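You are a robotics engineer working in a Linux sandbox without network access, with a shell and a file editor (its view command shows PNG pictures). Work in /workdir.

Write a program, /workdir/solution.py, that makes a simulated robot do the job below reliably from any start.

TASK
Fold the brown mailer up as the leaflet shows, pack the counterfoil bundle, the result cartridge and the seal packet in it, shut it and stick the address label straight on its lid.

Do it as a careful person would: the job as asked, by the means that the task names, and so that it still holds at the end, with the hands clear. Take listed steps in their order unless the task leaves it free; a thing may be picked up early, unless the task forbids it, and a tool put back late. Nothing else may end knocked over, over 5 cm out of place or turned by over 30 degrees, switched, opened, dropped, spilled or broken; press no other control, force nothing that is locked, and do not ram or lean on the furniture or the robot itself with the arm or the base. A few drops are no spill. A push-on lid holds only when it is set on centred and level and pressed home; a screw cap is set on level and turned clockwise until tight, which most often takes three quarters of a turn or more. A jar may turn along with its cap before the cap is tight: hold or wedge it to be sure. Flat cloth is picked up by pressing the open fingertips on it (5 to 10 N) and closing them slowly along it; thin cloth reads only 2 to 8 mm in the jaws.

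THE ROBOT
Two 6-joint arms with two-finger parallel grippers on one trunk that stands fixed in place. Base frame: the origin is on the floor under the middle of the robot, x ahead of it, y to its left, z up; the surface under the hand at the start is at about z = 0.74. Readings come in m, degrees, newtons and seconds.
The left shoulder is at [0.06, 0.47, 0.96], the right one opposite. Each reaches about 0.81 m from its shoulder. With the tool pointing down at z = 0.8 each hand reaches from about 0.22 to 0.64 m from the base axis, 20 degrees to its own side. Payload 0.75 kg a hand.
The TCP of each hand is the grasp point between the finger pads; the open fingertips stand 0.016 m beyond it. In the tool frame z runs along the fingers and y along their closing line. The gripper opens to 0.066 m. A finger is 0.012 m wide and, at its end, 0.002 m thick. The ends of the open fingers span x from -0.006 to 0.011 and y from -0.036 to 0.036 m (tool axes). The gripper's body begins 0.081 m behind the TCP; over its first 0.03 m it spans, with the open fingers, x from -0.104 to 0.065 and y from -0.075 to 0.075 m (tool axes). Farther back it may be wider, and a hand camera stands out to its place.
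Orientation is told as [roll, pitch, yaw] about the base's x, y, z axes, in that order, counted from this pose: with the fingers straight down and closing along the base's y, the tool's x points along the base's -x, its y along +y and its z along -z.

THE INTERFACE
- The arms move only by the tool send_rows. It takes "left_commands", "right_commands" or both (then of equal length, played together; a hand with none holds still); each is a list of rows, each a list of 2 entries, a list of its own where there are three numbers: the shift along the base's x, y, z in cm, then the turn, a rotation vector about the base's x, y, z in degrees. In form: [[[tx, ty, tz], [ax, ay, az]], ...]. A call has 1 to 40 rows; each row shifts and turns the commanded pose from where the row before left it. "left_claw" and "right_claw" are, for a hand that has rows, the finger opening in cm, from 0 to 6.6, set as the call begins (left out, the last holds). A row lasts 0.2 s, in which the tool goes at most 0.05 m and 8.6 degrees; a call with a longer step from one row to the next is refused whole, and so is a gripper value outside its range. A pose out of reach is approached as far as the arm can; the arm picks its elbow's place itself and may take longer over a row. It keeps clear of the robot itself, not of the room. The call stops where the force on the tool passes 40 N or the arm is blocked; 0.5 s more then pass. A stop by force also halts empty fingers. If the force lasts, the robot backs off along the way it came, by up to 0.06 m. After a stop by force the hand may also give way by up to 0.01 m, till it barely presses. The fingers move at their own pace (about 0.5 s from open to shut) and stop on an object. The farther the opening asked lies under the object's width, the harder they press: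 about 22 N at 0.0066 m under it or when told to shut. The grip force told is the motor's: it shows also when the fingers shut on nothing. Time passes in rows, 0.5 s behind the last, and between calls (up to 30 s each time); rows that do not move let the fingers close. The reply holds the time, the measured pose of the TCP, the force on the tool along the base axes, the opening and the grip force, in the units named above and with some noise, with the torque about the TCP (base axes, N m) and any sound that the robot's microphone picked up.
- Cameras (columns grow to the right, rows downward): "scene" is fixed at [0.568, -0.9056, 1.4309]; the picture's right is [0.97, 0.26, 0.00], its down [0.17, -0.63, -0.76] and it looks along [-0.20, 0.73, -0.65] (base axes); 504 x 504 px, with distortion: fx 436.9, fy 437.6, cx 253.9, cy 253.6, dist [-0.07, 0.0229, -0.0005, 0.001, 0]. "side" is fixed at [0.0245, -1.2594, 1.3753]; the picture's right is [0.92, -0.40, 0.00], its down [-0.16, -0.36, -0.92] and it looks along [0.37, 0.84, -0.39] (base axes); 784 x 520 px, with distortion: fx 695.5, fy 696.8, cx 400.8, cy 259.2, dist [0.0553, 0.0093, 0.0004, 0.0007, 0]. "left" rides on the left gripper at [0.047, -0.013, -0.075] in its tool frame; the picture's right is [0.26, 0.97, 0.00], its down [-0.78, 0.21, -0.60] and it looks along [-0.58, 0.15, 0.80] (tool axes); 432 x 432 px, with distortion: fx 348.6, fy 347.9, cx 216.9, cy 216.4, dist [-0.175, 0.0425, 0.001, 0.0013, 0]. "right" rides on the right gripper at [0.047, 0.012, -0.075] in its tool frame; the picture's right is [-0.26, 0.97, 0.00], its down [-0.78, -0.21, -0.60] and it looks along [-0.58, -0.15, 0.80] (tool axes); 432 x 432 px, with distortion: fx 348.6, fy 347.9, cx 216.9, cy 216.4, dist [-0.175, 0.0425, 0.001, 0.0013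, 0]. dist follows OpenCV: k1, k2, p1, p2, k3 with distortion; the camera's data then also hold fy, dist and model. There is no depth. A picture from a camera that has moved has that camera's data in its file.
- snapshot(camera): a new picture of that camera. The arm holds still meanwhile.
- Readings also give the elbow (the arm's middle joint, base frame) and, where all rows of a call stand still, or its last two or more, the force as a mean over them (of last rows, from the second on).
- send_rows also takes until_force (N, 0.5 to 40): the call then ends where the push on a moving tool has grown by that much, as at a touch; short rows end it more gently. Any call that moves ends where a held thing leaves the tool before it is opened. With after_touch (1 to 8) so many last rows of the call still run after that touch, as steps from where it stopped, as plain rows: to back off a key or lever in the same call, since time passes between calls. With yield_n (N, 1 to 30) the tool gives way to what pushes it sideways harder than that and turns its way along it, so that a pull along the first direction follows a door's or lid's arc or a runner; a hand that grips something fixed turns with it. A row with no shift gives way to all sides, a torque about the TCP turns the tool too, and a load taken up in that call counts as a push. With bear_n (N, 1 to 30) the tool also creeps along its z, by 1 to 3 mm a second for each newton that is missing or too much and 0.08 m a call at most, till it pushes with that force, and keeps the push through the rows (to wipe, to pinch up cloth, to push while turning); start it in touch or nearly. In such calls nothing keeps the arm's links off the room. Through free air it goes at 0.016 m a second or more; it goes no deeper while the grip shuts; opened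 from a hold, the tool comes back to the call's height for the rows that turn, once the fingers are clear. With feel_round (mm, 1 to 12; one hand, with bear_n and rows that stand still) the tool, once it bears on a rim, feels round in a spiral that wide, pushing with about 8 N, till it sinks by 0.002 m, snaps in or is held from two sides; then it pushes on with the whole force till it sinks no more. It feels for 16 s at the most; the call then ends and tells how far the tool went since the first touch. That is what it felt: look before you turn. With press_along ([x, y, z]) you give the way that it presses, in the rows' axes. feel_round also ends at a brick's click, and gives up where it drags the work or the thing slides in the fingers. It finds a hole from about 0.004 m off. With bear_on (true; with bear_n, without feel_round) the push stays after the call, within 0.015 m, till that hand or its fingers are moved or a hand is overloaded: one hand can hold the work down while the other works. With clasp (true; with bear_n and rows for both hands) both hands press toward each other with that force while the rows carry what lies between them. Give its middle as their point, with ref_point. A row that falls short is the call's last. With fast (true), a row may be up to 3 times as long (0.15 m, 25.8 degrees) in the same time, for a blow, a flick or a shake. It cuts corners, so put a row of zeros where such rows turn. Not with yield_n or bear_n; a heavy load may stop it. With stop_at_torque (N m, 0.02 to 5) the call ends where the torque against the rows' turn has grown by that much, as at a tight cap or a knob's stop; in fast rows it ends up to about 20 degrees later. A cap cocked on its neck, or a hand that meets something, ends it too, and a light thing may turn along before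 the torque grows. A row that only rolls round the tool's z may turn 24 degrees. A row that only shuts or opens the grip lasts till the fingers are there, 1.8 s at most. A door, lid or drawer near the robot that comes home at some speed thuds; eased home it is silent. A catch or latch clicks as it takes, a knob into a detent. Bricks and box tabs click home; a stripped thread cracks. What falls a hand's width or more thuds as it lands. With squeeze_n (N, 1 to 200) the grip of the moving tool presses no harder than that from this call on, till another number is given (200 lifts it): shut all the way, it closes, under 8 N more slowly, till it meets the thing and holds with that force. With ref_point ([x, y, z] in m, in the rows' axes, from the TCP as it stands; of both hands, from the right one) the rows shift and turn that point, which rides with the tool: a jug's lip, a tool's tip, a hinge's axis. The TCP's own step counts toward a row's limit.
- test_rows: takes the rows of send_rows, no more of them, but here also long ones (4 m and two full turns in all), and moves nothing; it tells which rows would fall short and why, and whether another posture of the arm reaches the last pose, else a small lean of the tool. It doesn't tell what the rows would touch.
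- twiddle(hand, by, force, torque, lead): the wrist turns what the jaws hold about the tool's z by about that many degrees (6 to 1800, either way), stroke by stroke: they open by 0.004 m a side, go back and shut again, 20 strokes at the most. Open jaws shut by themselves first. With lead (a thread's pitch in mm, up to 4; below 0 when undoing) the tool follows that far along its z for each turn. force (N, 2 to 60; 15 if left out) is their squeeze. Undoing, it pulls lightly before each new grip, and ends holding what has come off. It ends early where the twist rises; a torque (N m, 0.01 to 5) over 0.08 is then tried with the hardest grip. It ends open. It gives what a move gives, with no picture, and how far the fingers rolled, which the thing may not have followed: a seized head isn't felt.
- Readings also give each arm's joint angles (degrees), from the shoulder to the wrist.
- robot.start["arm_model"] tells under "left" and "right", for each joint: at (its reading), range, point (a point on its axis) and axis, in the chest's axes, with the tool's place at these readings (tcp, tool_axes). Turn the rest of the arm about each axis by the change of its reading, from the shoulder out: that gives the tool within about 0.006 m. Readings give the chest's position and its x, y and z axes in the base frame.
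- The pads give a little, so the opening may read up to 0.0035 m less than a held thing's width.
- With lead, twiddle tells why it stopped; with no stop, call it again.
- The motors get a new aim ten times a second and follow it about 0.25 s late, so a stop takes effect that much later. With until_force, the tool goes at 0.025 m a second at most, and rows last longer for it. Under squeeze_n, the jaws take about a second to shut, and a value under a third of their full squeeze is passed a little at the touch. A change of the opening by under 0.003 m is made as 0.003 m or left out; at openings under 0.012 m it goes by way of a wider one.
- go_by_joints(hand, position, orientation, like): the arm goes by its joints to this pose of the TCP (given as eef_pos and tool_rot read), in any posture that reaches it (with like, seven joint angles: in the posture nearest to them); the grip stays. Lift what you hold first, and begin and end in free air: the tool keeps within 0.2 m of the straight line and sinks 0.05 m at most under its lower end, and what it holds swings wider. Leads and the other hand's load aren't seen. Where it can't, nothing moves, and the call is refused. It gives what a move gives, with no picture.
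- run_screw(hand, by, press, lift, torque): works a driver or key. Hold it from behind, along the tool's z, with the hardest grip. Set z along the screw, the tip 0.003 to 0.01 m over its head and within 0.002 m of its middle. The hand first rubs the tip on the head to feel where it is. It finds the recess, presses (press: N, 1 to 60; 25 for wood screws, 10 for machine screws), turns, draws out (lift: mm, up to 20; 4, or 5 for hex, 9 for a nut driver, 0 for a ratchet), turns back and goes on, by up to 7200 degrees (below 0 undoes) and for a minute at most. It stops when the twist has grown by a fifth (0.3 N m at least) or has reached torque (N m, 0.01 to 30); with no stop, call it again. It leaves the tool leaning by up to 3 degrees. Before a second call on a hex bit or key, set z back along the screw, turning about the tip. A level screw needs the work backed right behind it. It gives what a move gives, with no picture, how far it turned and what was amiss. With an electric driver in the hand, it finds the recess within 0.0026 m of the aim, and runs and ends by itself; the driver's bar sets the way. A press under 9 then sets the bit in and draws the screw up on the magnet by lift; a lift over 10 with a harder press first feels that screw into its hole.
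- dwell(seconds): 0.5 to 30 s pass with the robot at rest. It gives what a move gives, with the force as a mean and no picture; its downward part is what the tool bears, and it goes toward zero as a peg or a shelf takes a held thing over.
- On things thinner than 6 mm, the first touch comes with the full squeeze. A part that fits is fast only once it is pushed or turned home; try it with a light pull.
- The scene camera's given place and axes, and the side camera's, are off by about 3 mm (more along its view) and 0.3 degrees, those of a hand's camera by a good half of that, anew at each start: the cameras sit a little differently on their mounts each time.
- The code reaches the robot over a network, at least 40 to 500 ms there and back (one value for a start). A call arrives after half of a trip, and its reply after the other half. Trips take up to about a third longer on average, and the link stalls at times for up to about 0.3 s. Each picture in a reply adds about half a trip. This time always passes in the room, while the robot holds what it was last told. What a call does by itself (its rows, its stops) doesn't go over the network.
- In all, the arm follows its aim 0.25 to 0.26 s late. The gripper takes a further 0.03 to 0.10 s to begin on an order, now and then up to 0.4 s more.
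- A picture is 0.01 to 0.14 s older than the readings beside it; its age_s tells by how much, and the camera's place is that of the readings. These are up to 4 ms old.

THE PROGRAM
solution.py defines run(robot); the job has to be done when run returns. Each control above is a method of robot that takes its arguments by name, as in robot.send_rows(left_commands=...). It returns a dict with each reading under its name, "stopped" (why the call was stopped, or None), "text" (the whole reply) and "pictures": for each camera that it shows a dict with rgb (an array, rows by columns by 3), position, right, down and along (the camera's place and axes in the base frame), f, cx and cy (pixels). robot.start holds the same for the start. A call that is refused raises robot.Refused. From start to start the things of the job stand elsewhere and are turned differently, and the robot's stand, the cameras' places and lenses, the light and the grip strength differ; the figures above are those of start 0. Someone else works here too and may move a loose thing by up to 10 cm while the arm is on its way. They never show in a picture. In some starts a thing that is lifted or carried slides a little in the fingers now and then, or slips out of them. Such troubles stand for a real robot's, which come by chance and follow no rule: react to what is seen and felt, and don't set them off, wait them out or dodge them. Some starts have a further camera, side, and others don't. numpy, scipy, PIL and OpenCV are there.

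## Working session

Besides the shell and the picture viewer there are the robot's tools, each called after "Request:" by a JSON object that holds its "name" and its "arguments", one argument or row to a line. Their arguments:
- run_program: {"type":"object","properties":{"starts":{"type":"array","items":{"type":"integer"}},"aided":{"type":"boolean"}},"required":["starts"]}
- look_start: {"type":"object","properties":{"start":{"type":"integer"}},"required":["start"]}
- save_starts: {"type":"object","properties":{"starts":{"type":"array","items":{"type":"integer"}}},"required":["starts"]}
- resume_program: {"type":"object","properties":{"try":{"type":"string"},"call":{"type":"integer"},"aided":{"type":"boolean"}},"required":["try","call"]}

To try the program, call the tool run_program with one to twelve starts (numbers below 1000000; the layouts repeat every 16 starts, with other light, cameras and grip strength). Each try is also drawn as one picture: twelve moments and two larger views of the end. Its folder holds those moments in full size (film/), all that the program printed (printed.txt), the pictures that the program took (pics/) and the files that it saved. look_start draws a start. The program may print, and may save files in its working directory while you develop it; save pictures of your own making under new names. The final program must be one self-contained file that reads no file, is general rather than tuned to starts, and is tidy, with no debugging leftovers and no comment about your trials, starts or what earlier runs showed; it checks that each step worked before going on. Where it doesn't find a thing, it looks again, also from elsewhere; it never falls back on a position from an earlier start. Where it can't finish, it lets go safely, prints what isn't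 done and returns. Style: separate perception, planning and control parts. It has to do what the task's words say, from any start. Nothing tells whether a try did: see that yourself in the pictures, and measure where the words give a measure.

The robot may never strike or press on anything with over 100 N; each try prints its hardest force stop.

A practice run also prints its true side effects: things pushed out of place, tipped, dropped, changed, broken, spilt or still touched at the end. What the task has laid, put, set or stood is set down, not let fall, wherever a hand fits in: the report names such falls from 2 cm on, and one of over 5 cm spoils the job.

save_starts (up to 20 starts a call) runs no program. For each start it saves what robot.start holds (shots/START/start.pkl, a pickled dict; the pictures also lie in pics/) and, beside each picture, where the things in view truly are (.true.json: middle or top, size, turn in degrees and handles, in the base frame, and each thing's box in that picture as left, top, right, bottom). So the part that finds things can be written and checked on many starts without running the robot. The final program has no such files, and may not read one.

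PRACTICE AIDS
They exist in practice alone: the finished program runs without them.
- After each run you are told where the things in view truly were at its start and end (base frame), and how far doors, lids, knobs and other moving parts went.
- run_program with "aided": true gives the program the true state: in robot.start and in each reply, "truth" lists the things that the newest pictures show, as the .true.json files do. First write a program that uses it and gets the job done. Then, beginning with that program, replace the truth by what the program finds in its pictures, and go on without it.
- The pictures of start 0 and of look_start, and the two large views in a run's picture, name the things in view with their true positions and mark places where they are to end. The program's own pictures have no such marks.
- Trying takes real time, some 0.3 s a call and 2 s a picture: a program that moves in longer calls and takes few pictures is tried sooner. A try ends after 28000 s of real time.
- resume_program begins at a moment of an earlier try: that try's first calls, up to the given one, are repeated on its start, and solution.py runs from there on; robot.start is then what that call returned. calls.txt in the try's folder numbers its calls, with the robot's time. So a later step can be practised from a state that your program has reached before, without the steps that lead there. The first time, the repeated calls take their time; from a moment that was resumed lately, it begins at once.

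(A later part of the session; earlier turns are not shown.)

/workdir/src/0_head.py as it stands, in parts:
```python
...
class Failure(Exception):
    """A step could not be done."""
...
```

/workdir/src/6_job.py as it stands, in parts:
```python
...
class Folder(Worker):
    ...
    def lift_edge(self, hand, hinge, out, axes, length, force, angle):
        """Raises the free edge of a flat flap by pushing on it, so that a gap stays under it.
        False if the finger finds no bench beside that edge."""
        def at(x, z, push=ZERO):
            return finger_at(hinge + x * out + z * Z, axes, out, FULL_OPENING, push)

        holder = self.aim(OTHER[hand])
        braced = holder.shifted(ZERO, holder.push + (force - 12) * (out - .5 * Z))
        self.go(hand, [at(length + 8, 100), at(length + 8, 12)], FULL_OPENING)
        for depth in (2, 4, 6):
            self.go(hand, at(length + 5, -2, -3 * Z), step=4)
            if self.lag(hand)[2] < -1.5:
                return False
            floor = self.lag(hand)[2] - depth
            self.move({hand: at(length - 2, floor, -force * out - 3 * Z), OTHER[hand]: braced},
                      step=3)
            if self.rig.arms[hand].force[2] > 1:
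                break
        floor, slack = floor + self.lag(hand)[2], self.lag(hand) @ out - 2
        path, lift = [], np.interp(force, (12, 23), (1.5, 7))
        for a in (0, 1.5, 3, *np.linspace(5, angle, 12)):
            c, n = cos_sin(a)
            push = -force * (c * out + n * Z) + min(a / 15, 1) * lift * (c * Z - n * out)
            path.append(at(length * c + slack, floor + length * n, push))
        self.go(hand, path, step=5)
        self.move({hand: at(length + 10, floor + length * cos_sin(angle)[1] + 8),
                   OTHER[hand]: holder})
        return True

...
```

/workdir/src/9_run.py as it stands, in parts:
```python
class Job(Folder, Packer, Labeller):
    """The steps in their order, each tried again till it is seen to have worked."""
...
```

```bash
cd /workdir && W=150 ./st 092_start117 pack_things | head -50; cat > dev/x5.py <<'E'
def fold_back(job): raise Failure('enough')
Job.fold_back=fold_back
E
./res 089_start110 fold_ears "x4 x5"
```

```text
== pack_things at call 296
300  SEE ag0.76 err 0.7,0.3,-0.6 fw~89 bw~89 lfe~89 lbe~94 low~90 lwt~94 liw~86 rfe~89 rbe~93 row~90 rwt~94 riw~86
301 travel |L -259,-23,131 e-1,0,1 F3,4,-3 w66 | lbe=89 lfe=89
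   .. find_thing ('result', '-373,381,-33')
   .. find_thing ('result', '-373,381,-33')
309 put_down |L -166,-3,32 e-1,0,0 F-5,-3,1 w43 | rc=-171,373,37,-89,0
310 put_down |L -131,-4,21 e-1,-2,-1 F-6,-2,1 w43 | liw=87 lwt=93 box=67,398,15 rc=-60,358,27,-89,0
   !! Stopped ('test',) ['pack_things', 'insist', 'pack', 'carry', 'put_down']
311 lower |L -136,-2,4 e0,-1,0 F-4,-1,2 w43 | box=72,400,16 rc=-59,358,9,-90,0
312 withdraw |L -143,1,4 e0,-1,0 F4,1,0 w57 | box=79,402,17
329  SEE ag0.90 err -0.9,-0.6,-0.1 
333 drag_grippe |L -52,-53,54 e1,-2,0 F7,3,-4 w2 |R 50,-52,53 e3,-1,-1 F0,1,0 w2 | box=3,371,0 rc=-109,354,8,-90,0
339  SEE ag0.70 err 0.7,-0.8,-0.2 fw~91
   .. find_thing ('result', '-106,361,0')
351  SEE ag0.72 err 0.7,-1.0,-0.2 
355 drag_grippe |L -50,-52,53 e-1,-2,-1 F-5,-3,2 w2 |R 51,-52,54 e0,-1,0 F-3,4,-4 w2 | box=93,369,0
361  SEE ag0.74 err 0.6,-1.2,-0.4 
   .. find_thing ('result', '-108,357,0')
   .. find_thing ('result', '-109,358,1')
368 put_down |L -413,1,32 e0,0,0 F2,5,-4 w43 | rc=-321,362,33,90,4
   .. slide_in_grip 6.0
370 put_down |L -411,11,7 e2,4,4 F-2,-5,15 w44 | rc=-319,372,8,90,0
376  SEE ag0.73 err 0.6,-1.2,-0.4 
380 drag_grippe |L -50,-51,53 e1,0,-1 F5,4,-4 w2 |R 50,-51,53 e1,0,-1 F3,-2,2 w2 | box=1,372,0
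386  SEE ag0.74 err 0.6,-1.2,-0.2 
   .. find_thing ('result', '-320,378,0')
   .. find_thing ('result', '-319,378,0')
393 put_down |L -164,-8,32 e0,-2,0 F-4,-2,2 w43 | rc=-165,361,37,-90,1
396  SEE ag0.76 err -0.1,0.0,-0.4 
   .. slide_in_grip 1.5
398 put_down |L -23,1,29 e-1,0,0 F0,0,2 w43 | rc=-24,2,35,-90,0
399 put_down |L -24,0,6 e-2,-1,0 F-2,0,3 w43 | rc=-25,1,12,-90,0
405  SEE ag0.75 err 0.5,0.0,-0.1 
412  SEE ag0.75 err 0.4,0.0,-0.2 
   .. find_thing ('seal p', '-314,645,-52')
   .. find_thing ('seal p', '-314,645,-52')
422 take |L -317,274,3 e-3,1,-1 F-2,-8,4 w35 | sp=-317,642,8,-141,0
423 put_down |L -271,75,31 e1,0,-1 F3,5,-3 w35 | sp=-276,439,35,13,25
424 put_down |L -165,-5,32 e-1,-1,0 F-4,-3,1 w35 | sp=-166,364,38,-90,0
426  SEE ag0.75 err -0.2,0.6,-0.3 
   .. slide_in_grip 2.0
428 put_down |L 28,-2,29 e1,-3,0 F1,1,2 w35 | sp=27,1,35,-91,1
429 put_down |L 27,-1,5 e1,-2,-1 F0,0,2 w35 | sp=27,2,12,-91,0
430 release |L 27,-1,4 e0,-2,-2 F-2,-1,4 w43 | rc=-27,3,11,-91,0
435  SEE ag0.74 err -0.1,-0.1,-0.2 
442  SEE ag0.75 err -0.1,-0.3,-0.2 
   .. find_thing ('counte', '-414,530,-76')
   .. find_thing ('counte', '-414,530,-76')
453 put_down |L -299,27,32 e-1,-1,0 F2,5,-4 w44 | cb=-303,392,36,-11,22
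454 put_down |L -165,-6,31 e1,-2,-1 F-4,-3,1 w44 | cb=-165,362,37,-90,0
== fold_ears at call 125
```

Request:
{"name": "resume_program", "arguments": {
  "try": "089_start110",
  "call": 125,
  "aided": true
}}

```text
start 110: the program ran to its end; ended at 485 s after 104 calls; force stops 0; side effects: returns box is still touched; returns box back is still touched; picture: runs/093_start110/film.png
truly, at the start (base frame, m): brown mailer middle [0.337, 0.061, 0.741], turned -39.0 degrees; counterfoil bundle middle [0.278, 0.395, 0.748], turned -95.0 degrees; brown mailer inside top [0.34, 0.064, 0.743], turned -39.0 degrees; result cartridge middle [0.574, 0.463, 0.748], turned -122.0 degrees; seal packet middle [0.475, 0.476, 0.748], turned -88.0 degrees; address label middle [0.422, -0.224, 0.815], turned -111.0 degrees; brown mailer right front ear middle [0.368, -0.071, 0.741], turned to -0.0 degrees (shut 90.0, open 0.0); brown mailer front wall middle [0.284, -0.003, 0.741], turned to 0.0 degrees (shut 90.0, open 0.0); brown mailer right outer wall middle [0.43, -0.016, 0.741], turned to -0.0 degrees (shut 90.0, open 0.0); brown mailer right wall top middle [0.458, -0.039, 0.741], turned to -0.0 degrees (shut 90.0, open 0.0); brown mailer right back ear middle [0.473, 0.056, 0.741], turned to 0.0 degrees (shut 90.0, open 0.0); brown mailer right inner wall middle [0.485, -0.061, 0.741], turned to -0.0 degrees (shut 90.0, open 0.0); brown mailer back wall middle [0.391, 0.126, 0.741], turned to -0.0 degrees (shut 90.0, open 0.0); brown mailer left front ear middle [0.202, 0.066, 0.741], turned to -0.0 degrees (shut 90.0, open 0.0); brown mailer left outer wall middle [0.244, 0.138, 0.741], turned to -0.0 degrees (shut 90.0, open 0.0); brown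 mailer left back ear middle [0.307, 0.193, 0.741], turned to 0.0 degrees (shut 90.0, open 0.0)
truly, at the end (base frame, m): brown mailer middle [0.367, 0.063, 0.741], turned -90.0 degrees; counterfoil bundle middle [0.278, 0.395, 0.748], turned -95.0 degrees; brown mailer inside top [0.371, 0.063, 0.743], turned -90.0 degrees; result cartridge middle [0.574, 0.463, 0.748], turned -122.0 degrees; seal packet middle [0.475, 0.476, 0.748], turned -88.0 degrees; address label middle [0.422, -0.224, 0.815], turned -111.0 degrees; brown mailer right back ear middle [0.449, -0.023, 0.764], turned to 88.4 degrees (shut 90.0, open 0.0); brown mailer back wall middle [0.451, 0.063, 0.741], turned to -0.0 degrees (shut 90.0, open 0.0); brown mailer right front ear middle [0.337, -0.021, 0.773], turned to 90.6 degrees (shut 90.0, open 0.0); brown mailer right outer wall middle [0.366, -0.054, 0.756], turned to 25.9 degrees (shut 90.0, open 0.0); brown mailer front wall middle [0.315, 0.063, 0.774], turned to 89.3 degrees (shut 90.0, open 0.0); brown mailer right wall top middle [0.366, -0.087, 0.772], turned to 3.9 degrees (shut 90.0, open 0.0); brown mailer left inner wall middle [0.367, 0.24, 0.794], turned to 3.9 degrees (shut 90.0, open 0.0); brown mailer lid middle [0.533, 0.063, 0.741], turned to 0.0 degrees (shut 90.0, open 0.0); brown mailer left back ear middle [0.45, 0.148, 0.764], turned to 88.7 degrees (shut 90.0, open 0.0); brown mailer right lid wing middle [0.533, -0.038, 0.742], turned to 0.1 degrees (shut 90.0, open 0.0)
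truly, parts that move: brown mailer right front ear turns from 90 (shut) to 0 (open) degrees: -0 at the start, -41.2 to 172 on the way, 90.6 at the end; brown mailer front wall turns from 90 (shut) to 0 (open) degrees: 0 at the start, 0 to 150.1 on the way, 89.3 at the end; brown mailer right outer wall turns from 90 (shut) to 0 (open) degrees: -0 at the start, -0 to 61.5 on the way, 25.9 at the end; brown mailer right wall top turns from 90 (shut) to 0 (open) degrees: -0 at the start, -0.1 to 16.5 on the way, 3.9 at the end; brown mailer right back ear turns from 90 (shut) to 0 (open) degrees: 0 at the start, 0 to 172 on the way, 88.4 at the end; brown mailer right inner wall turns from 90 (shut) to 0 (open) degrees: -0 at the start, -0 to 20 on the way, 6.6 at the end; brown mailer back wall turns from 90 (shut) to 0 (open) degrees: -0 at the start, -0 to 0.2 on the way, -0 at the end; brown mailer left front ear turns from 90 (shut) to 0 (open) degrees: -0 at the start, -41.2 to 172 on the way, 90.7 at the end
```

```bash
cd /workdir && tail -22 runs/093_start110/log.txt | cut -c1-170
```

```text
209 lift_edge |L -199,-8,21 e0,0,0 F1,1,2 w66 | 
210 lift_edge |L -199,-8,10 e-3,-1,3 F-9,-10,24 w66 | 
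211 lift_edge |L -193,-6,11 e-5,2,1 F-15,-7,1 w66 |R 34,42,3 e4,-1,-2 F7,-5,22 w50 | 
212 lift_edge |L -173,-10,53 e9,-3,1 F0,0,-4 w66 | 
213 lift_edge |L -202,-8,61 e-1,-1,0 F2,4,-4 w66 |R 34,42,3 e3,-1,-2 F5,-3,21 w50 | 
214 loosen_side |L -90,-10,129 e0,-2,0 F-4,-4,0 w66 | 
215 loosen_side |L -206,-8,143 e-1,-1,-1 F0,0,-4 w66 | 
216 locate |L -269,8,121 e-2,-1,-1 F-1,-3,0 w66 | 
217  SEE ag0.85 err 0.7,1.5,-0.6 lwt~5
218 lift_edge |L -200,-7,21 e-1,-1,0 F0,1,2 w66 | 
219 lift_edge |L -199,-7,10 e-2,-1,3 F-8,-11,22 w66 | 
220 lift_edge |L -194,-7,11 e-4,1,1 F-14,-6,0 w66 |R 33,42,3 e4,0,-2 F7,-3,21 w50 | box=-60,364,0
221 lift_edge |L -195,-7,10 e2,1,3 F0,0,18 w65 | 
222 lift_edge |L -194,-5,10 e-4,2,2 F-15,-9,14 w66 |R 33,42,3 e4,0,-2 F4,-3,21 w50 | 
223 lift_edge |L -182,-7,51 e2,1,0 F-5,-1,-3 w66 | liw=17 lwt=19
224 lift_edge |L -203,-8,59 e-1,0,0 F2,5,-3 w66 |R 33,42,3 e3,0,-2 F5,-2,22 w50 | liw=2 lwt=4
225 loosen_side |L -91,-9,130 e0,0,0 F-5,-5,1 w66 | liw=12 low=63 lwt=16
226 loosen_side |L -207,-8,143 e-2,-1,-1 F0,1,-4 w66 | liw=4
227 locate |L -269,8,122 e-1,0,0 F-1,-5,1 w66 | 
228  SEE ag0.95 err 1.3,0.3,-0.6 low~28
== fold_back at call 228
EXC Failure('enough') [('f', 2466), ('fold_back', 2484)]
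```

```bash
cd /workdir && sed -i 's/if self.rig.arms\[hand\].force\[2\] > 1:/if self.rig.arms[hand].force[2] > 3:/' src/6_job.py && ./build x4
```

```text
(no output)
```

Request:
{"name": "run_program", "arguments": {
  "starts": [119,120,121,122,123,124,125,126,127,132],
  "aided": true
}}

```text
start 119: the program ran to its end; ended at 1122 s after 595 calls; force stops 0; side effects: none; picture: runs/094_start119/film.png
truly, at the start (base frame, m): brown mailer middle [0.285, -0.081, 0.741], turned -120.0 degrees; counterfoil bundle middle [0.581, 0.312, 0.748], turned -168.0 degrees; brown mailer inside top [0.289, -0.083, 0.743], turned -120.0 degrees; result cartridge middle [0.469, 0.177, 0.748], turned -51.0 degrees; seal packet middle [0.589, 0.18, 0.748], turned 136.0 degrees; address label middle [0.233, -0.364, 0.815], turned -125.0 degrees; label feeder middle [0.271, -0.39, 0.777], turned -125.0 degrees; brown mailer left inner wall middle [0.382, 0.085, 0.741], turned to -0.0 degrees (shut 90.0, open 0.0); brown mailer left wall top middle [0.364, 0.055, 0.741], turned to -0.0 degrees (shut 90.0, open 0.0); brown mailer left front ear middle [0.268, 0.054, 0.741], turned to -0.0 degrees (shut 90.0, open 0.0); brown mailer left outer wall middle [0.346, 0.024, 0.741], turned to -0.0 degrees (shut 90.0, open 0.0); printed panel middle [0.363, -0.695, 0.803], turned -98.0 degrees; corner post middle [0.194, -0.585, 0.805], turned -98.0 degrees; window panel middle [0.328, -0.69, 0.803], turned -98.0 degrees; printed panel middle [0.399, -0.7, 0.803], turned -98.0 degrees; window panel middle [0.292, -0.685, 0.803], turned -98.0 degrees
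truly, at the end (base frame, m): brown mailer middle [0.39, -0.026, 0.741], turned -55.0 degrees; counterfoil bundle middle [0.389, -0.022, 0.768], turned -145.0 degrees; brown mailer inside top [0.393, -0.024, 0.743], turned -55.0 degrees; result cartridge middle [0.372, 0.0, 0.751], turned 32.0 degrees; seal packet middle [0.405, -0.046, 0.751], turned -145.0 degrees; address label middle [0.401, -0.042, 0.806], turned -54.0 degrees; brown mailer lid middle [0.39, -0.026, 0.804], turned to 91.5 degrees (shut 90.0, open 0.0); brown mailer right wall top middle [0.439, -0.095, 0.806], turned to 93.1 degrees (shut 90.0, open 0.0); brown mailer front wall middle [0.347, -0.056, 0.774], turned to 89.2 degrees (shut 90.0, open 0.0); brown mailer tuck flap middle [0.35, -0.054, 0.773], turned to 88.1 degrees (shut 90.0, open 0.0); brown mailer right lid wing middle [0.432, -0.083, 0.781], turned to 103.1 degrees (shut 90.0, open 0.0); brown mailer left wall top middle [0.34, 0.044, 0.806], turned to 94.7 degrees (shut 90.0, open 0.0); brown mailer right front ear middle [0.415, -0.112, 0.773], turned to 89.4 degrees (shut 90.0, open 0.0); brown mailer right inner wall middle [0.437, -0.092, 0.774], turned to 86.3 degrees (shut 90.0, open 0.0); brown mailer right outer wall middle [0.441, -0.098, 0.774], turned to 89.6 degrees (shut 90.0, open 0.0); brown mailer left lid wing middle [0.349, 0.035, 0.781], turned to 99.3 degrees (shut 90.0, open 0.0)
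truly, parts that move: brown mailer left inner wall turns from 90 (shut) to 0 (open) degrees: -0 at the start, -0.6 to 111.1 on the way, 84.7 at the end; brown mailer left wall top turns from 90 (shut) to 0 (open) degrees: -0 at the start, -0.7 to 99.5 on the way, 94.7 at the end; brown mailer left front ear turns from 90 (shut) to 0 (open) degrees: -0 at the start, -38.3 to 172 on the way, 89.5 at the end; brown mailer left outer wall turns from 90 (shut) to 0 (open) degrees: -0 at the start, -0 to 90.4 on the way, 89.6 at the end; brown mailer right back ear turns from 90 (shut) to 0 (open) degrees: 0 at the start, -0.1 to 172 on the way, 89.5 at the end; brown mailer right lid wing turns from 90 (shut) to 0 (open) degrees: 0 at the start, -1.3 to 172 on the way, 103.1 at the end; brown mailer right inner wall turns from 90 (shut) to 0 (open) degrees: -0 at the start, -0 to 111.2 on the way, 86.3 at the end; brown mailer right wall top turns from 90 (shut) to 0 (open) degrees: -0 at the start, -0.2 to 99.6 on the way, 93.1 at the end

start 120: the program ran to its end; ended at 1139 s after 546 calls; force stops 0; side effects: none; picture: runs/094_start120/film.png
truly, at the start (base frame, m): brown mailer middle [0.336, -0.104, 0.741], turned -92.0 degrees; counterfoil bundle middle [0.583, 0.135, 0.748], turned 47.0 degrees; brown mailer inside top [0.34, -0.104, 0.743], turned -92.0 degrees; result cartridge middle [0.342, 0.187, 0.748], turned -136.0 degrees; seal packet middle [0.476, 0.134, 0.748], turned 42.0 degrees; address label middle [0.341, -0.48, 0.815], turned -67.0 degrees; brown mailer left inner wall middle [0.344, 0.088, 0.741], turned to -0.0 degrees (shut 90.0, open 0.0); brown mailer right back ear middle [0.414, -0.215, 0.741],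 turned to 0.0 degrees (shut 90.0, open 0.0); brown mailer right outer wall middle [0.331, -0.225, 0.741], turned to -0.0 degrees (shut 90.0, open 0.0); brown mailer left wall top middle [0.343, 0.053, 0.741], turned to -0.0 degrees (shut 90.0, open 0.0); brown mailer right wall top middle [0.329, -0.261, 0.741], turned to -0.0 degrees (shut 90.0, open 0.0); brown mailer back wall middle [0.42, -0.107, 0.741], turned to -0.0 degrees (shut 90.0, open 0.0); brown mailer left outer wall middle [0.341, 0.017, 0.741], turned to -0.0 degrees (shut 90.0, open 0.0); brown mailer right inner wall middle [0.328, -0.296, 0.741], turned to -0.0 degrees (shut 90.0, open 0.0); brown mailer right front ear middle [0.249, -0.208, 0.741], turned to -0.0 degrees (shut 90.0, open 0.0); brown mailer right lid wing middle [0.498, -0.212, 0.741], turned to 0.0 degrees (shut 90.0, open 0.0)
truly, at the end (base frame, m): brown mailer middle [0.405, -0.003, 0.741], turned -74.0 degrees; counterfoil bundle middle [0.407, -0.003, 0.768], turned 17.0 degrees; brown mailer inside top [0.409, -0.002, 0.743], turned -74.0 degrees; result cartridge middle [0.399, 0.023, 0.751], turned 15.0 degrees; seal packet middle [0.412, -0.029, 0.751], turned 16.0 degrees; address label middle [0.415, -0.021, 0.806], turned -73.0 degrees; brown mailer lid middle [0.406, -0.003, 0.804], turned to 91.5 degrees (shut 90.0, open 0.0); brown mailer right wall top middle [0.429, -0.085, 0.806], turned to 93.1 degrees (shut 90.0, open 0.0); brown mailer front wall middle [0.355, -0.017, 0.774], turned to 89.2 degrees (shut 90.0, open 0.0); brown mailer tuck flap middle [0.358, -0.016, 0.773], turned to 88.1 degrees (shut 90.0, open 0.0); brown mailer left wall top middle [0.382, 0.079, 0.806], turned to 94.6 degrees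 (shut 90.0, open 0.0); brown mailer right lid wing middle [0.427, -0.071, 0.781], turned to 103.2 degrees (shut 90.0, open 0.0); brown mailer right front ear middle [0.401, -0.093, 0.773], turned to 89.4 degrees (shut 90.0, open 0.0); brown mailer right inner wall middle [0.428, -0.081, 0.774], turned to 86.3 degrees (shut 90.0, open 0.0); brown mailer left lid wing middle [0.387, 0.068, 0.781], turned to 99.7 degrees (shut 90.0, open 0.0); brown mailer right outer wall middle [0.43, -0.088, 0.774], turned to 89.6 degrees (shut 90.0, open 0.0)
truly, parts that move: brown mailer left inner wall turns from 90 (shut) to 0 (open) degrees: -0 at the start, -0 to 109.8 on the way, 84.7 at the end; brown mailer right back ear turns from 90 (shut) to 0 (open) degrees: 0 at the start, 0 to 172 on the way, 89.5 at the end; brown mailer right outer wall turns from 90 (shut) to 0 (open) degrees: -0 at the start, -0 to 90.4 on the way, 89.6 at the end; brown mailer left wall top turns from 90 (shut) to 0 (open) degrees: -0 at the start, -1.3 to 99.3 on the way, 94.6 at the end; brown mailer right wall top turns from 90 (shut) to 0 (open) degrees: -0 at the start, -0.2 to 99.2 on the way, 93.1 at the end; brown mailer back wall turns from 90 (shut) to 0 (open) degrees: -0 at the start, -0 to 91.2 on the way, 91.2 at the end; brown mailer left outer wall turns from 90 (shut) to 0 (open) degrees: -0 at the start, -0 to 90.4 on the way, 89.6 at the end; brown mailer right inner wall turns from 90 (shut) to 0 (open) degrees: -0 at the start, -0 to 110.7 on the way, 86.3 at the end

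start 121: the program ran to its end; ended at 1079 s after 532 calls; force stops 0; side effects: none; picture: runs/094_start121/film.png
truly, at the start (base frame, m): brown mailer middle [0.349, -0.103, 0.741], turned -60.0 degrees; counterfoil bundle middle [0.337, 0.168, 0.748], turned 15.0 degrees; brown mailer inside top [0.353, -0.101, 0.743], turned -60.0 degrees; result cartridge middle [0.635, 0.259, 0.748], turned 70.0 degrees; seal packet middle [0.549, 0.15, 0.748], turned -122.0 degrees; address label middle [0.555, -0.419, 0.815], turned -100.0 degrees; brown mailer right wall top middle [0.428, -0.238, 0.741], turned to -0.0 degrees (shut 90.0, open 0.0); brown mailer right outer wall middle [0.41, -0.207, 0.741], turned to -0.0 degrees (shut 90.0, open 0.0); brown mailer right inner wall middle [0.446, -0.269, 0.741], turned to -0.0 degrees (shut 90.0, open 0.0); brown mailer right front ear middle [0.332, -0.237, 0.741], turned to -0.0 degrees (shut 90.0, open 0.0); brown mailer right back ear middle [0.475, -0.154, 0.741], turned to 0.0 degrees (shut 90.0, open 0.0); brown mailer front wall middle [0.277, -0.145, 0.741], turned to 0.0 degrees (shut 90.0, open 0.0); brown mailer back wall middle [0.422, -0.061, 0.741], turned to -0.0 degrees (shut 90.0, open 0.0); brown mailer left back ear middle [0.367, 0.032, 0.741], turned to 0.0 degrees (shut 90.0, open 0.0); brown mailer left inner wall middle [0.253, 0.063, 0.741], turned to -0.0 degrees (shut 90.0, open 0.0); brown mailer right lid wing middle [0.544, -0.106, 0.741], turned to 0.0 degrees (shut 90.0, open 0.0)
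truly, at the end (base frame, m): brown mailer middle [0.392, 0.004, 0.741], turned -91.0 degrees; counterfoil bundle middle [0.396, 0.006, 0.768], turned -179.0 degrees; brown mailer inside top [0.396, 0.004, 0.743], turned -91.0 degrees; result cartridge middle [0.394, 0.036, 0.751], turned 173.0 degrees; seal packet middle [0.393, -0.023, 0.751], turned 179.0 degrees; address label middle [0.398, -0.016, 0.806], turned -92.0 degrees; brown mailer lid middle [0.392, 0.004, 0.804], turned to 91.5 degrees (shut 90.0, open 0.0); brown mailer right wall top middle [0.39, -0.081, 0.806], turned to 93.4 degrees (shut 90.0, open 0.0); brown mailer front wall middle [0.34, 0.005, 0.774], turned to 89.2 degrees (shut 90.0, open 0.0); brown mailer tuck flap middle [0.343, 0.005, 0.773], turned to 88.1 degrees (shut 90.0, open 0.0); brown mailer left wall top middle [0.394, 0.089, 0.806], turned to 94.0 degrees (shut 90.0, open 0.0); brown mailer right lid wing middle [0.392, -0.068, 0.781], turned to 103.2 degrees (shut 90.0, open 0.0); brown mailer right front ear middle [0.361, -0.08, 0.773], turned to 89.4 degrees (shut 90.0, open 0.0); brown mailer right inner wall middle [0.39, -0.077, 0.774], turned to 86.0 degrees (shut 90.0, open 0.0); brown mailer left lid wing middle [0.395, 0.077, 0.781], turned to 99.6 degrees (shut 90.0, open 0.0); brown mailer right outer wall middle [0.39, -0.084, 0.774], turned to 89.6 degrees (shut 90.0, open 0.0)
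truly, parts that move: brown mailer right wall top turns from 90 (shut) to 0 (open) degrees: -0 at the start, -0.1 to 98.4 on the way, 93.4 at the end; brown mailer right outer wall turns from 90 (shut) to 0 (open) degrees: -0 at the start, -0 to 90.4 on the way, 89.6 at the end; brown mailer right inner wall turns from 90 (shut) to 0 (open) degrees: -0 at the start, -0 to 111.1 on the way, 86 at the end; brown mailer right front ear turns from 90 (shut) to 0 (open) degrees: -0 at the start, -55.1 to 172 on the way, 89.4 at the end; brown mailer right back ear turns from 90 (shut) to 0 (open) degrees: 0 at the start, 0 to 172 on the way, 89.5 at the end; brown mailer front wall turns from 90 (shut) to 0 (open) degrees: 0 at the start, 0 to 154 on the way, 89.2 at the end; brown mailer back wall turns from 90 (shut) to 0 (open) degrees: -0 at the start, -0 to 91.2 on the way, 91.2 at the end; brown mailer left back ear turns from 90 (shut) to 0 (open) degrees: 0 at the start, 0 to 172 on the way, 89.5 at the end

start 122: the program ran to its end; ended at 1036 s after 501 calls; force stops 0; side effects: none; picture: runs/094_start122/film.png
truly, at the start (base frame, m): brown mailer middle [0.316, -0.02, 0.741], turned -115.0 degrees; counterfoil bundle middle [0.254, 0.283, 0.748], turned 102.0 degrees; brown mailer inside top [0.32, -0.022, 0.743], turned -115.0 degrees; result cartridge middle [0.361, 0.35, 0.748], turned 107.0 degrees; seal packet middle [0.476, 0.249, 0.748], turned 10.0 degrees; address label middle [0.409, -0.392, 0.815], turned -93.0 degrees; brown mailer back wall middle [0.392, -0.056, 0.741], turned to -0.0 degrees (shut 90.0, open 0.0); brown mailer right back ear middle [0.346, -0.153, 0.741], turned to 0.0 degrees (shut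 90.0, open 0.0); brown mailer right outer wall middle [0.265, -0.13, 0.741], turned to -0.0 degrees (shut 90.0, open 0.0); brown mailer lid middle [0.467, -0.09, 0.741], turned to -0.0 degrees (shut 90.0, open 0.0); brown mailer front wall middle [0.24, 0.015, 0.741], turned to 0.0 degrees (shut 90.0, open 0.0); brown mailer left back ear middle [0.436, 0.043, 0.741], turned to 0.0 degrees (shut 90.0, open 0.0); brown mailer left outer wall middle [0.367, 0.089, 0.741], turned to -0.0 degrees (shut 90.0, open 0.0); brown mailer right wall top middle [0.25, -0.163, 0.741], turned to -0.0 degrees (shut 90.0, open 0.0); brown mailer right lid wing middle [0.424, -0.182, 0.741], turned to 0.0 degrees (shut 90.0, open 0.0); brown mailer right front ear middle [0.196, -0.083, 0.741], turned to -0.0 degrees (shut 90.0, open 0.0)
truly, at the end (base frame, m): brown mailer middle [0.393, 0.009, 0.741], turned -90.0 degrees; counterfoil bundle middle [0.398, 0.008, 0.768], turned -1.0 degrees; brown mailer inside top [0.397, 0.009, 0.743], turned -90.0 degrees; result cartridge middle [0.397, 0.037, 0.751], turned -1.0 degrees; seal packet middle [0.398, -0.017, 0.751], turned 1.0 degrees; address label middle [0.398, -0.011, 0.806], turned -90.0 degrees; brown mailer lid middle [0.394, 0.009, 0.804], turned to 91.5 degrees (shut 90.0, open 0.0); brown mailer right wall top middle [0.394, -0.076, 0.806], turned to 93.5 degrees (shut 90.0, open 0.0); brown mailer front wall middle [0.341, 0.009, 0.774], turned to 89.2 degrees (shut 90.0, open 0.0); brown mailer tuck flap middle [0.344, 0.009, 0.773], turned to 88.1 degrees (shut 90.0, open 0.0); brown mailer left wall top middle [0.393, 0.094, 0.806], turned to 94.7 degrees (shut 90.0, open 0.0); brown mailer right lid wing middle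 [0.395, -0.062, 0.781], turned to 103.2 degrees (shut 90.0, open 0.0); brown mailer right front ear middle [0.365, -0.076, 0.773], turned to 89.4 degrees (shut 90.0, open 0.0); brown mailer right inner wall middle [0.394, -0.072, 0.774], turned to 85.9 degrees (shut 90.0, open 0.0); brown mailer left lid wing middle [0.395, 0.082, 0.781], turned to 100.2 degrees (shut 90.0, open 0.0); brown mailer right outer wall middle [0.394, -0.079, 0.774], turned to 89.6 degrees (shut 90.0, open 0.0)
truly, parts that move: brown mailer back wall turns from 90 (shut) to 0 (open) degrees: -0 at the start, -0 to 91.2 on the way, 91.2 at the end; brown mailer right back ear turns from 90 (shut) to 0 (open) degrees: 0 at the start, 0 to 172 on the way, 89.5 at the end; brown mailer right outer wall turns from 90 (shut) to 0 (open) degrees: -0 at the start, -0 to 90.4 on the way, 89.6 at the end; brown mailer lid turns from 90 (shut) to 0 (open) degrees: -0 at the start, -1.2 to 91.5 on the way, 91.5 at the end; brown mailer front wall turns from 90 (shut) to 0 (open) degrees: 0 at the start, 0 to 145.8 on the way, 89.2 at the end; brown mailer left back ear turns from 90 (shut) to 0 (open) degrees: 0 at the start, 0 to 172 on the way, 89.5 at the end; brown mailer left outer wall turns from 90 (shut) to 0 (open) degrees: -0 at the start, -0 to 90.4 on the way, 89.6 at the end; brown mailer right wall top turns from 90 (shut) to 0 (open) degrees: -0 at the start, -0.2 to 99.3 on the way, 93.5 at the end

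start 123: the program ran to its end; ended at 974 s after 501 calls; force stops 0; side effects: none; picture: runs/094_start123/film.png
truly, at the start (base frame, m): brown mailer middle [0.376, -0.014, 0.741], turned -52.0 degrees; counterfoil bundle middle [0.432, 0.277, 0.748], turned -93.0 degrees; brown mailer inside top [0.379, -0.011, 0.743], turned -52.0 degrees; result cartridge middle [0.317, 0.323, 0.748], turned -52.0 degrees; seal packet middle [0.53, 0.314, 0.748], turned 5.0 degrees; address label middle [0.593, -0.252, 0.815], turned -62.0 degrees; brown mailer front wall middle [0.31, -0.065, 0.741], turned to 0.0 degrees (shut 90.0, open 0.0); brown mailer left lid wing middle [0.445, 0.168, 0.741], turned to 0.0 degrees (shut 90.0, open 0.0); brown mailer right front ear middle [0.377, -0.149, 0.741], turned to -0.0 degrees (shut 90.0, open 0.0); brown mailer right outer wall middle [0.451, -0.109, 0.741], turned to -0.0 degrees (shut 90.0, open 0.0); brown mailer right wall top middle [0.473, -0.137, 0.741], turned to -0.0 degrees (shut 90.0, open 0.0); brown mailer left front ear middle [0.245, 0.02, 0.741], turned to -0.0 degrees (shut 90.0, open 0.0); brown mailer left back ear middle [0.375, 0.122, 0.741], turned to 0.0 degrees (shut 90.0, open 0.0); brown mailer back wall middle [0.442, 0.038, 0.741], turned to -0.0 degrees (shut 90.0, open 0.0); brown mailer tuck flap middle [0.569, 0.137, 0.741], turned to -0.0 degrees (shut 90.0, open 0.0); brown mailer right inner wall middle [0.494, -0.165, 0.741], turned to -0.0 degrees (shut 90.0, open 0.0)
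truly, at the end (base frame, m): brown mailer middle [0.386, 0.006, 0.741], turned -91.0 degrees; counterfoil bundle middle [0.39, 0.006, 0.768], turned 179.0 degrees; brown mailer inside top [0.39, 0.006, 0.743], turned -91.0 degrees; result cartridge middle [0.389, 0.035, 0.751], turned 177.0 degrees; seal packet middle [0.39, -0.021, 0.751], turned -1.0 degrees; address label middle [0.39, -0.017, 0.806], turned -91.0 degrees; brown mailer lid middle [0.386, 0.006, 0.804], turned to 91.5 degrees (shut 90.0, open 0.0); brown mailer right wall top middle [0.384, -0.079, 0.806], turned to 93.0 degrees (shut 90.0, open 0.0); brown mailer front wall middle [0.334, 0.007, 0.774], turned to 89.2 degrees (shut 90.0, open 0.0); brown mailer tuck flap middle [0.337, 0.007, 0.773], turned to 88.1 degrees (shut 90.0, open 0.0); brown mailer left wall top middle [0.388, 0.091, 0.806], turned to 93.6 degrees (shut 90.0, open 0.0); brown mailer right lid wing middle [0.386, -0.065, 0.781], turned to 103.2 degrees (shut 90.0, open 0.0); brown mailer right front ear middle [0.355, -0.078, 0.773], turned to 89.4 degrees (shut 90.0, open 0.0); brown mailer right inner wall middle [0.384, -0.075, 0.775], turned to 86.3 degrees (shut 90.0, open 0.0); brown mailer left lid wing middle [0.389, 0.079, 0.781], turned to 99.6 degrees (shut 90.0, open 0.0); brown mailer right outer wall middle [0.384, -0.082, 0.774], turned to 89.6 degrees (shut 90.0, open 0.0)
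truly, parts that move: brown mailer front wall turns from 90 (shut) to 0 (open) degrees: 0 at the start, 0 to 146.1 on the way, 89.2 at the end; brown mailer left lid wing turns from 90 (shut) to 0 (open) degrees: 0 at the start, 0 to 172 on the way, 99.6 at the end; brown mailer right front ear turns from 90 (shut) to 0 (open) degrees: -0 at the start, -27 to 172 on the way, 89.4 at the end; brown mailer right outer wall turns from 90 (shut) to 0 (open) degrees: -0 at the start, -0 to 90.4 on the way, 89.6 at the end; brown mailer right wall top turns from 90 (shut) to 0 (open) degrees: -0 at the start, -0.1 to 99.5 on the way, 93 at the end; brown mailer left front ear turns from 90 (shut) to 0 (open) degrees: -0 at the start, -27 to 172 on the way, 89.4 at the end; brown mailer left back ear turns from 90 (shut) to 0 (open) degrees: 0 at the start, 0 to 172 on the way, 89.5 at the end; brown mailer back wall turns from 90 (shut) to 0 (open) degrees: -0 at the start, -0 to 91.2 on the way, 91.2 at the end

start 124: the program ran to its end; ended at 956 s after 515 calls; force stops 0; side effects: none; picture: runs/094_start124/film.png
truly, at the start (base frame, m): brown mailer middle [0.345, -0.046, 0.741], turned -53.0 degrees; counterfoil bundle middle [0.44, 0.389, 0.748], turned -6.0 degrees; brown mailer inside top [0.349, -0.043, 0.743], turned -53.0 degrees; result cartridge middle [0.27, 0.313, 0.748], turned 54.0 degrees; seal packet middle [0.56, 0.235, 0.748], turned 133.0 degrees; address label middle [0.505, -0.373, 0.815], turned -70.0 degrees; brown mailer front wall middle [0.279, -0.096, 0.741], turned to 0.0 degrees (shut 90.0, open 0.0); brown mailer right front ear middle [0.344, -0.181, 0.741], turned to -0.0 degrees (shut 90.0,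 open 0.0); brown mailer right outer wall middle [0.418, -0.142, 0.741], turned to -0.0 degrees (shut 90.0, open 0.0); brown mailer back wall middle [0.413, 0.005, 0.741], turned to -0.0 degrees (shut 90.0, open 0.0); brown mailer right wall top middle [0.44, -0.171, 0.741], turned to -0.0 degrees (shut 90.0, open 0.0); brown mailer right back ear middle [0.476, -0.082, 0.741], turned to 0.0 degrees (shut 90.0, open 0.0); brown mailer left front ear middle [0.215, -0.009, 0.741], turned to -0.0 degrees (shut 90.0, open 0.0); brown mailer left outer wall middle [0.272, 0.051, 0.741], turned to -0.0 degrees (shut 90.0, open 0.0); brown mailer right inner wall middle [0.461, -0.199, 0.741], turned to -0.0 degrees (shut 90.0, open 0.0); brown mailer left back ear middle [0.346, 0.09, 0.741], turned to 0.0 degrees (shut 90.0, open 0.0)
truly, at the end (base frame, m): brown mailer middle [0.388, -0.001, 0.741], turned -84.0 degrees; counterfoil bundle middle [0.387, 0.004, 0.768], turned -173.0 degrees; brown mailer inside top [0.392, 0.0, 0.743], turned -84.0 degrees; result cartridge middle [0.382, 0.036, 0.751], turned -174.0 degrees; seal packet middle [0.391, -0.026, 0.751], turned -175.0 degrees; address label middle [0.505, -0.373, 0.815], turned -70.0 degrees; brown mailer right wall top middle [0.396, -0.085, 0.806], turned to 93.6 degrees (shut 90.0, open 0.0); brown mailer left wall top middle [0.38, 0.084, 0.806], turned to 92.8 degrees (shut 90.0, open 0.0); brown mailer right lid wing middle [0.394, -0.072, 0.824], turned to 103.2 degrees (shut 90.0, open 0.0); brown mailer left lid wing middle [0.38, 0.072, 0.824], turned to 99.3 degrees (shut 90.0, open 0.0); brown mailer right front ear middle [0.368, -0.088, 0.772], turned to 89.5 degrees (shut 90.0, open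 0.0); brown mailer right outer wall middle [0.397, -0.089, 0.774], turned to 89.6 degrees (shut 90.0, open 0.0); brown mailer left outer wall middle [0.38, 0.088, 0.774], turned to 89.6 degrees (shut 90.0, open 0.0); brown mailer right inner wall middle [0.396, -0.082, 0.774], turned to 85.7 degrees (shut 90.0, open 0.0); brown mailer left front ear middle [0.352, 0.081, 0.772], turned to 89.5 degrees (shut 90.0, open 0.0); brown mailer left inner wall middle [0.38, 0.08, 0.775], turned to 86.5 degrees (shut 90.0, open 0.0)
truly, parts that move: brown mailer front wall turns from 90 (shut) to 0 (open) degrees: 0 at the start, 0 to 151.2 on the way, 90.6 at the end; brown mailer right front ear turns from 90 (shut) to 0 (open) degrees: -0 at the start, -45.3 to 172 on the way, 89.5 at the end; brown mailer right outer wall turns from 90 (shut) to 0 (open) degrees: -0 at the start, -0 to 90.4 on the way, 89.6 at the end; brown mailer back wall turns from 90 (shut) to 0 (open) degrees: -0 at the start, -0 to 89.9 on the way, 89.4 at the end; brown mailer right wall top turns from 90 (shut) to 0 (open) degrees: -0 at the start, -0.2 to 99.1 on the way, 93.6 at the end; brown mailer right back ear turns from 90 (shut) to 0 (open) degrees: 0 at the start, 0 to 172 on the way, 89.5 at the end; brown mailer left front ear turns from 90 (shut) to 0 (open) degrees: -0 at the start, -45.3 to 172 on the way, 89.5 at the end; brown mailer left outer wall turns from 90 (shut) to 0 (open) degrees: -0 at the start, -0 to 90.4 on the way, 89.6 at the end

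start 125: the program ran to its end; ended at 252 s after 125 calls; force stops 0; side effects: none; picture: runs/094_start125/film.png
truly, at the start (base frame, m): brown mailer middle [0.42, -0.024, 0.741], turned 43.0 degrees; counterfoil bundle middle [0.442, 0.365, 0.748], turned -74.0 degrees; brown mailer inside top [0.418, -0.021, 0.743], turned 43.0 degrees; result cartridge middle [0.28, 0.377, 0.748], turned 41.0 degrees; seal packet middle [0.563, 0.278, 0.748], turned -127.0 degrees; address label middle [0.52, -0.289, 0.815], turned -53.0 degrees; brown mailer right lid wing middle [0.382, 0.167, 0.741], turned to 0.0 degrees (shut 90.0, open 0.0); brown mailer tuck flap middle [0.254, 0.156, 0.741], turned to -0.0 degrees (shut 90.0, open 0.0); brown mailer lid middle [0.307, 0.098, 0.741], turned to -0.0 degrees (shut 90.0, open 0.0); brown mailer right back ear middle [0.443, 0.11, 0.741], turned to 0.0 degrees (shut 90.0, open 0.0); brown mailer left back ear middle [0.285, -0.036, 0.741], turned to 0.0 degrees (shut 90.0, open 0.0); brown mailer left outer wall middle [0.332, -0.106, 0.741], turned to -0.0 degrees (shut 90.0, open 0.0); brown mailer left wall top middle [0.305, -0.13, 0.741], turned to -0.0 degrees (shut 90.0, open 0.0); brown mailer left inner wall middle [0.28, -0.154, 0.741], turned to -0.0 degrees (shut 90.0, open 0.0); brown mailer back wall middle [0.363, 0.038, 0.741], turned to -0.0 degrees (shut 90.0, open 0.0); brown mailer left lid wing middle [0.234, 0.03, 0.741], turned to 0.0 degrees (shut 90.0, open 0.0)
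truly, at the end (base frame, m): brown mailer middle [0.456, -0.014, 0.742], turned -42.0 degrees; counterfoil bundle middle [0.442, 0.365, 0.748], turned -74.0 degrees; brown mailer inside top [0.459, -0.011, 0.743], turned -42.0 degrees; result cartridge middle [0.28, 0.377, 0.748], turned 41.0 degrees; seal packet middle [0.589, 0.294, 0.748], turned -135.0 degrees; address label middle [0.52, -0.289, 0.815], turned -53.0 degrees; brown mailer left lid wing middle [0.493, 0.177, 0.741], turned to -0.0 degrees (shut 90.0, open 0.0); brown mailer front wall middle [0.4, -0.076, 0.742], turned to -0.0 degrees (shut 90.0, open 0.0); brown mailer right front ear middle [0.481, -0.148, 0.742], turned to 0.0 degrees (shut 90.0, open 0.0); brown mailer left back ear middle [0.432, 0.119, 0.742], turned to 0.1 degrees (shut 90.0, open 0.0); brown mailer lid middle [0.568, 0.109, 0.742], turned to 0.0 degrees (shut 90.0, open 0.0); brown mailer tuck flap middle [0.62, 0.168, 0.742], turned to 0.1 degrees (shut 90.0, open 0.0); brown mailer back wall middle [0.513, 0.048, 0.742], turned to -0.0 degrees (shut 90.0, open 0.0); brown mailer right outer wall middle [0.546, -0.095, 0.742], turned to 0.0 degrees (shut 90.0, open 0.0); brown mailer left front ear middle [0.321, -0.003, 0.742], turned to 0.0 degrees (shut 90.0, open 0.0); brown mailer left outer wall middle [0.366, 0.067, 0.742], turned to 0.0 degrees (shut 90.0, open 0.0)
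truly, parts that move: brown mailer right lid wing turns from 90 (shut) to 0 (open) degrees: 0 at the start, 0 to 0.1 on the way, 0.1 at the end; brown mailer tuck flap turns from 90 (shut) to 0 (open) degrees: -0 at the start, -0 to 0.1 on the way, 0.1 at the end; brown mailer lid turns from 90 (shut) to 0 (open) degrees: -0 at the start, -0 to -0 on the way, 0 at the end; brown mailer right back ear turns from 90 (shut) to 0 (open) degrees: 0 at the start, 0 to 0.1 on the way, 0.1 at the end; brown mailer left back ear turns from 90 (shut) to 0 (open) degrees: 0 at the start, 0 to 0.1 on the way, 0.1 at the end; brown mailer left outer wall turns from 90 (shut) to 0 (open) degrees: -0 at the start, -0 to -0 on the way, 0 at the end; brown mailer left wall top turns from 90 (shut) to 0 (open) degrees: -0 at the start, -0 to -0 on the way, 0 at the end; brown mailer left inner wall turns from 90 (shut) to 0 (open) degrees: -0 at the start, -0 to -0 on the way, 0 at the end

start 126: the program ran to its end; ended at 1005 s after 527 calls; force stops 0; side effects: none; picture: runs/094_start126/film.png
truly, at the start (base frame, m): brown mailer middle [0.337, 0.061, 0.741], turned -39.0 degrees; counterfoil bundle middle [0.278, 0.395, 0.748], turned -95.0 degrees; brown mailer inside top [0.34, 0.064, 0.743], turned -39.0 degrees; result cartridge middle [0.574, 0.463, 0.748], turned -122.0 degrees; seal packet middle [0.475, 0.476, 0.748], turned -88.0 degrees; address label middle [0.422, -0.224, 0.815], turned -111.0 degrees; brown mailer front wall middle [0.284, -0.003, 0.741], turned to 0.0 degrees (shut 90.0, open 0.0); brown mailer left front ear middle [0.202, 0.066, 0.741], turned to -0.0 degrees (shut 90.0, open 0.0); brown mailer right front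 ear middle [0.368, -0.071, 0.741], turned to -0.0 degrees (shut 90.0, open 0.0); brown mailer left outer wall middle [0.244, 0.138, 0.741], turned to -0.0 degrees (shut 90.0, open 0.0); brown mailer right outer wall middle [0.43, -0.016, 0.741], turned to -0.0 degrees (shut 90.0, open 0.0); brown mailer back wall middle [0.391, 0.126, 0.741], turned to -0.0 degrees (shut 90.0, open 0.0); brown mailer left wall top middle [0.216, 0.161, 0.741], turned to -0.0 degrees (shut 90.0, open 0.0); brown mailer right wall top middle [0.458, -0.039, 0.741], turned to -0.0 degrees (shut 90.0, open 0.0); brown mailer left back ear middle [0.306, 0.193, 0.741], turned to 0.0 degrees (shut 90.0, open 0.0); brown mailer right back ear middle [0.473, 0.057, 0.741], turned to 0.0 degrees (shut 90.0, open 0.0)
truly, at the end (base frame, m): brown mailer middle [0.404, 0.032, 0.741], turned -97.0 degrees; counterfoil bundle middle [0.409, 0.033, 0.768], turned 171.0 degrees; brown mailer inside top [0.408, 0.031, 0.743], turned -97.0 degrees; result cartridge middle [0.413, 0.06, 0.751], turned -10.0 degrees; seal packet middle [0.403, 0.007, 0.751], turned 172.0 degrees; address label middle [0.405, 0.012, 0.806], turned -98.0 degrees; brown mailer lid middle [0.404, 0.032, 0.804], turned to 91.5 degrees (shut 90.0, open 0.0); brown mailer right wall top middle [0.393, -0.053, 0.806], turned to 93.3 degrees (shut 90.0, open 0.0); brown mailer front wall middle [0.352, 0.039, 0.774], turned to 89.2 degrees (shut 90.0, open 0.0); brown mailer tuck flap middle [0.355, 0.038, 0.773], turned to 88.1 degrees (shut 90.0, open 0.0); brown mailer left wall top middle [0.414, 0.116, 0.806], turned to 90.5 degrees (shut 90.0, open 0.0); label feeder middle [0.465, -0.241, 0.777], turned -111.0 degrees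; brown mailer right lid wing middle [0.396, -0.041, 0.781], turned to 99.1 degrees (shut 90.0, open 0.0); brown mailer right front ear middle [0.364, -0.049, 0.773], turned to 89.4 degrees (shut 90.0, open 0.0); brown mailer right inner wall middle [0.393, -0.049, 0.774], turned to 86.0 degrees (shut 90.0, open 0.0); brown mailer left lid wing middle [0.414, 0.103, 0.781], turned to 103.2 degrees (shut 90.0, open 0.0)
truly, parts that move: brown mailer front wall turns from 90 (shut) to 0 (open) degrees: 0 at the start, 0 to 152.8 on the way, 89.2 at the end; brown mailer left front ear turns from 90 (shut) to 0 (open) degrees: -0 at the start, -51.2 to 172 on the way, 89.4 at the end; brown mailer right front ear turns from 90 (shut) to 0 (open) degrees: -0 at the start, -51.2 to 172 on the way, 89.4 at the end; brown mailer left outer wall turns from 90 (shut) to 0 (open) degrees: -0 at the start, -0 to 90.4 on the way, 89.6 at the end; brown mailer right outer wall turns from 90 (shut) to 0 (open) degrees: -0 at the start, -0 to 90.4 on the way, 89.6 at the end; brown mailer back wall turns from 90 (shut) to 0 (open) degrees: -0 at the start, -0 to 91.2 on the way, 91.2 at the end; brown mailer left wall top turns from 90 (shut) to 0 (open) degrees: -0 at the start, -0.2 to 99.5 on the way, 90.5 at the end; brown mailer right wall top turns from 90 (shut) to 0 (open) degrees: -0 at the start, -0.1 to 99.3 on the way, 93.3 at the end

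start 127: the program ran to its end; ended at 1200 s after 509 calls; force stops 0; side effects: none; picture: runs/094_start127/film.png
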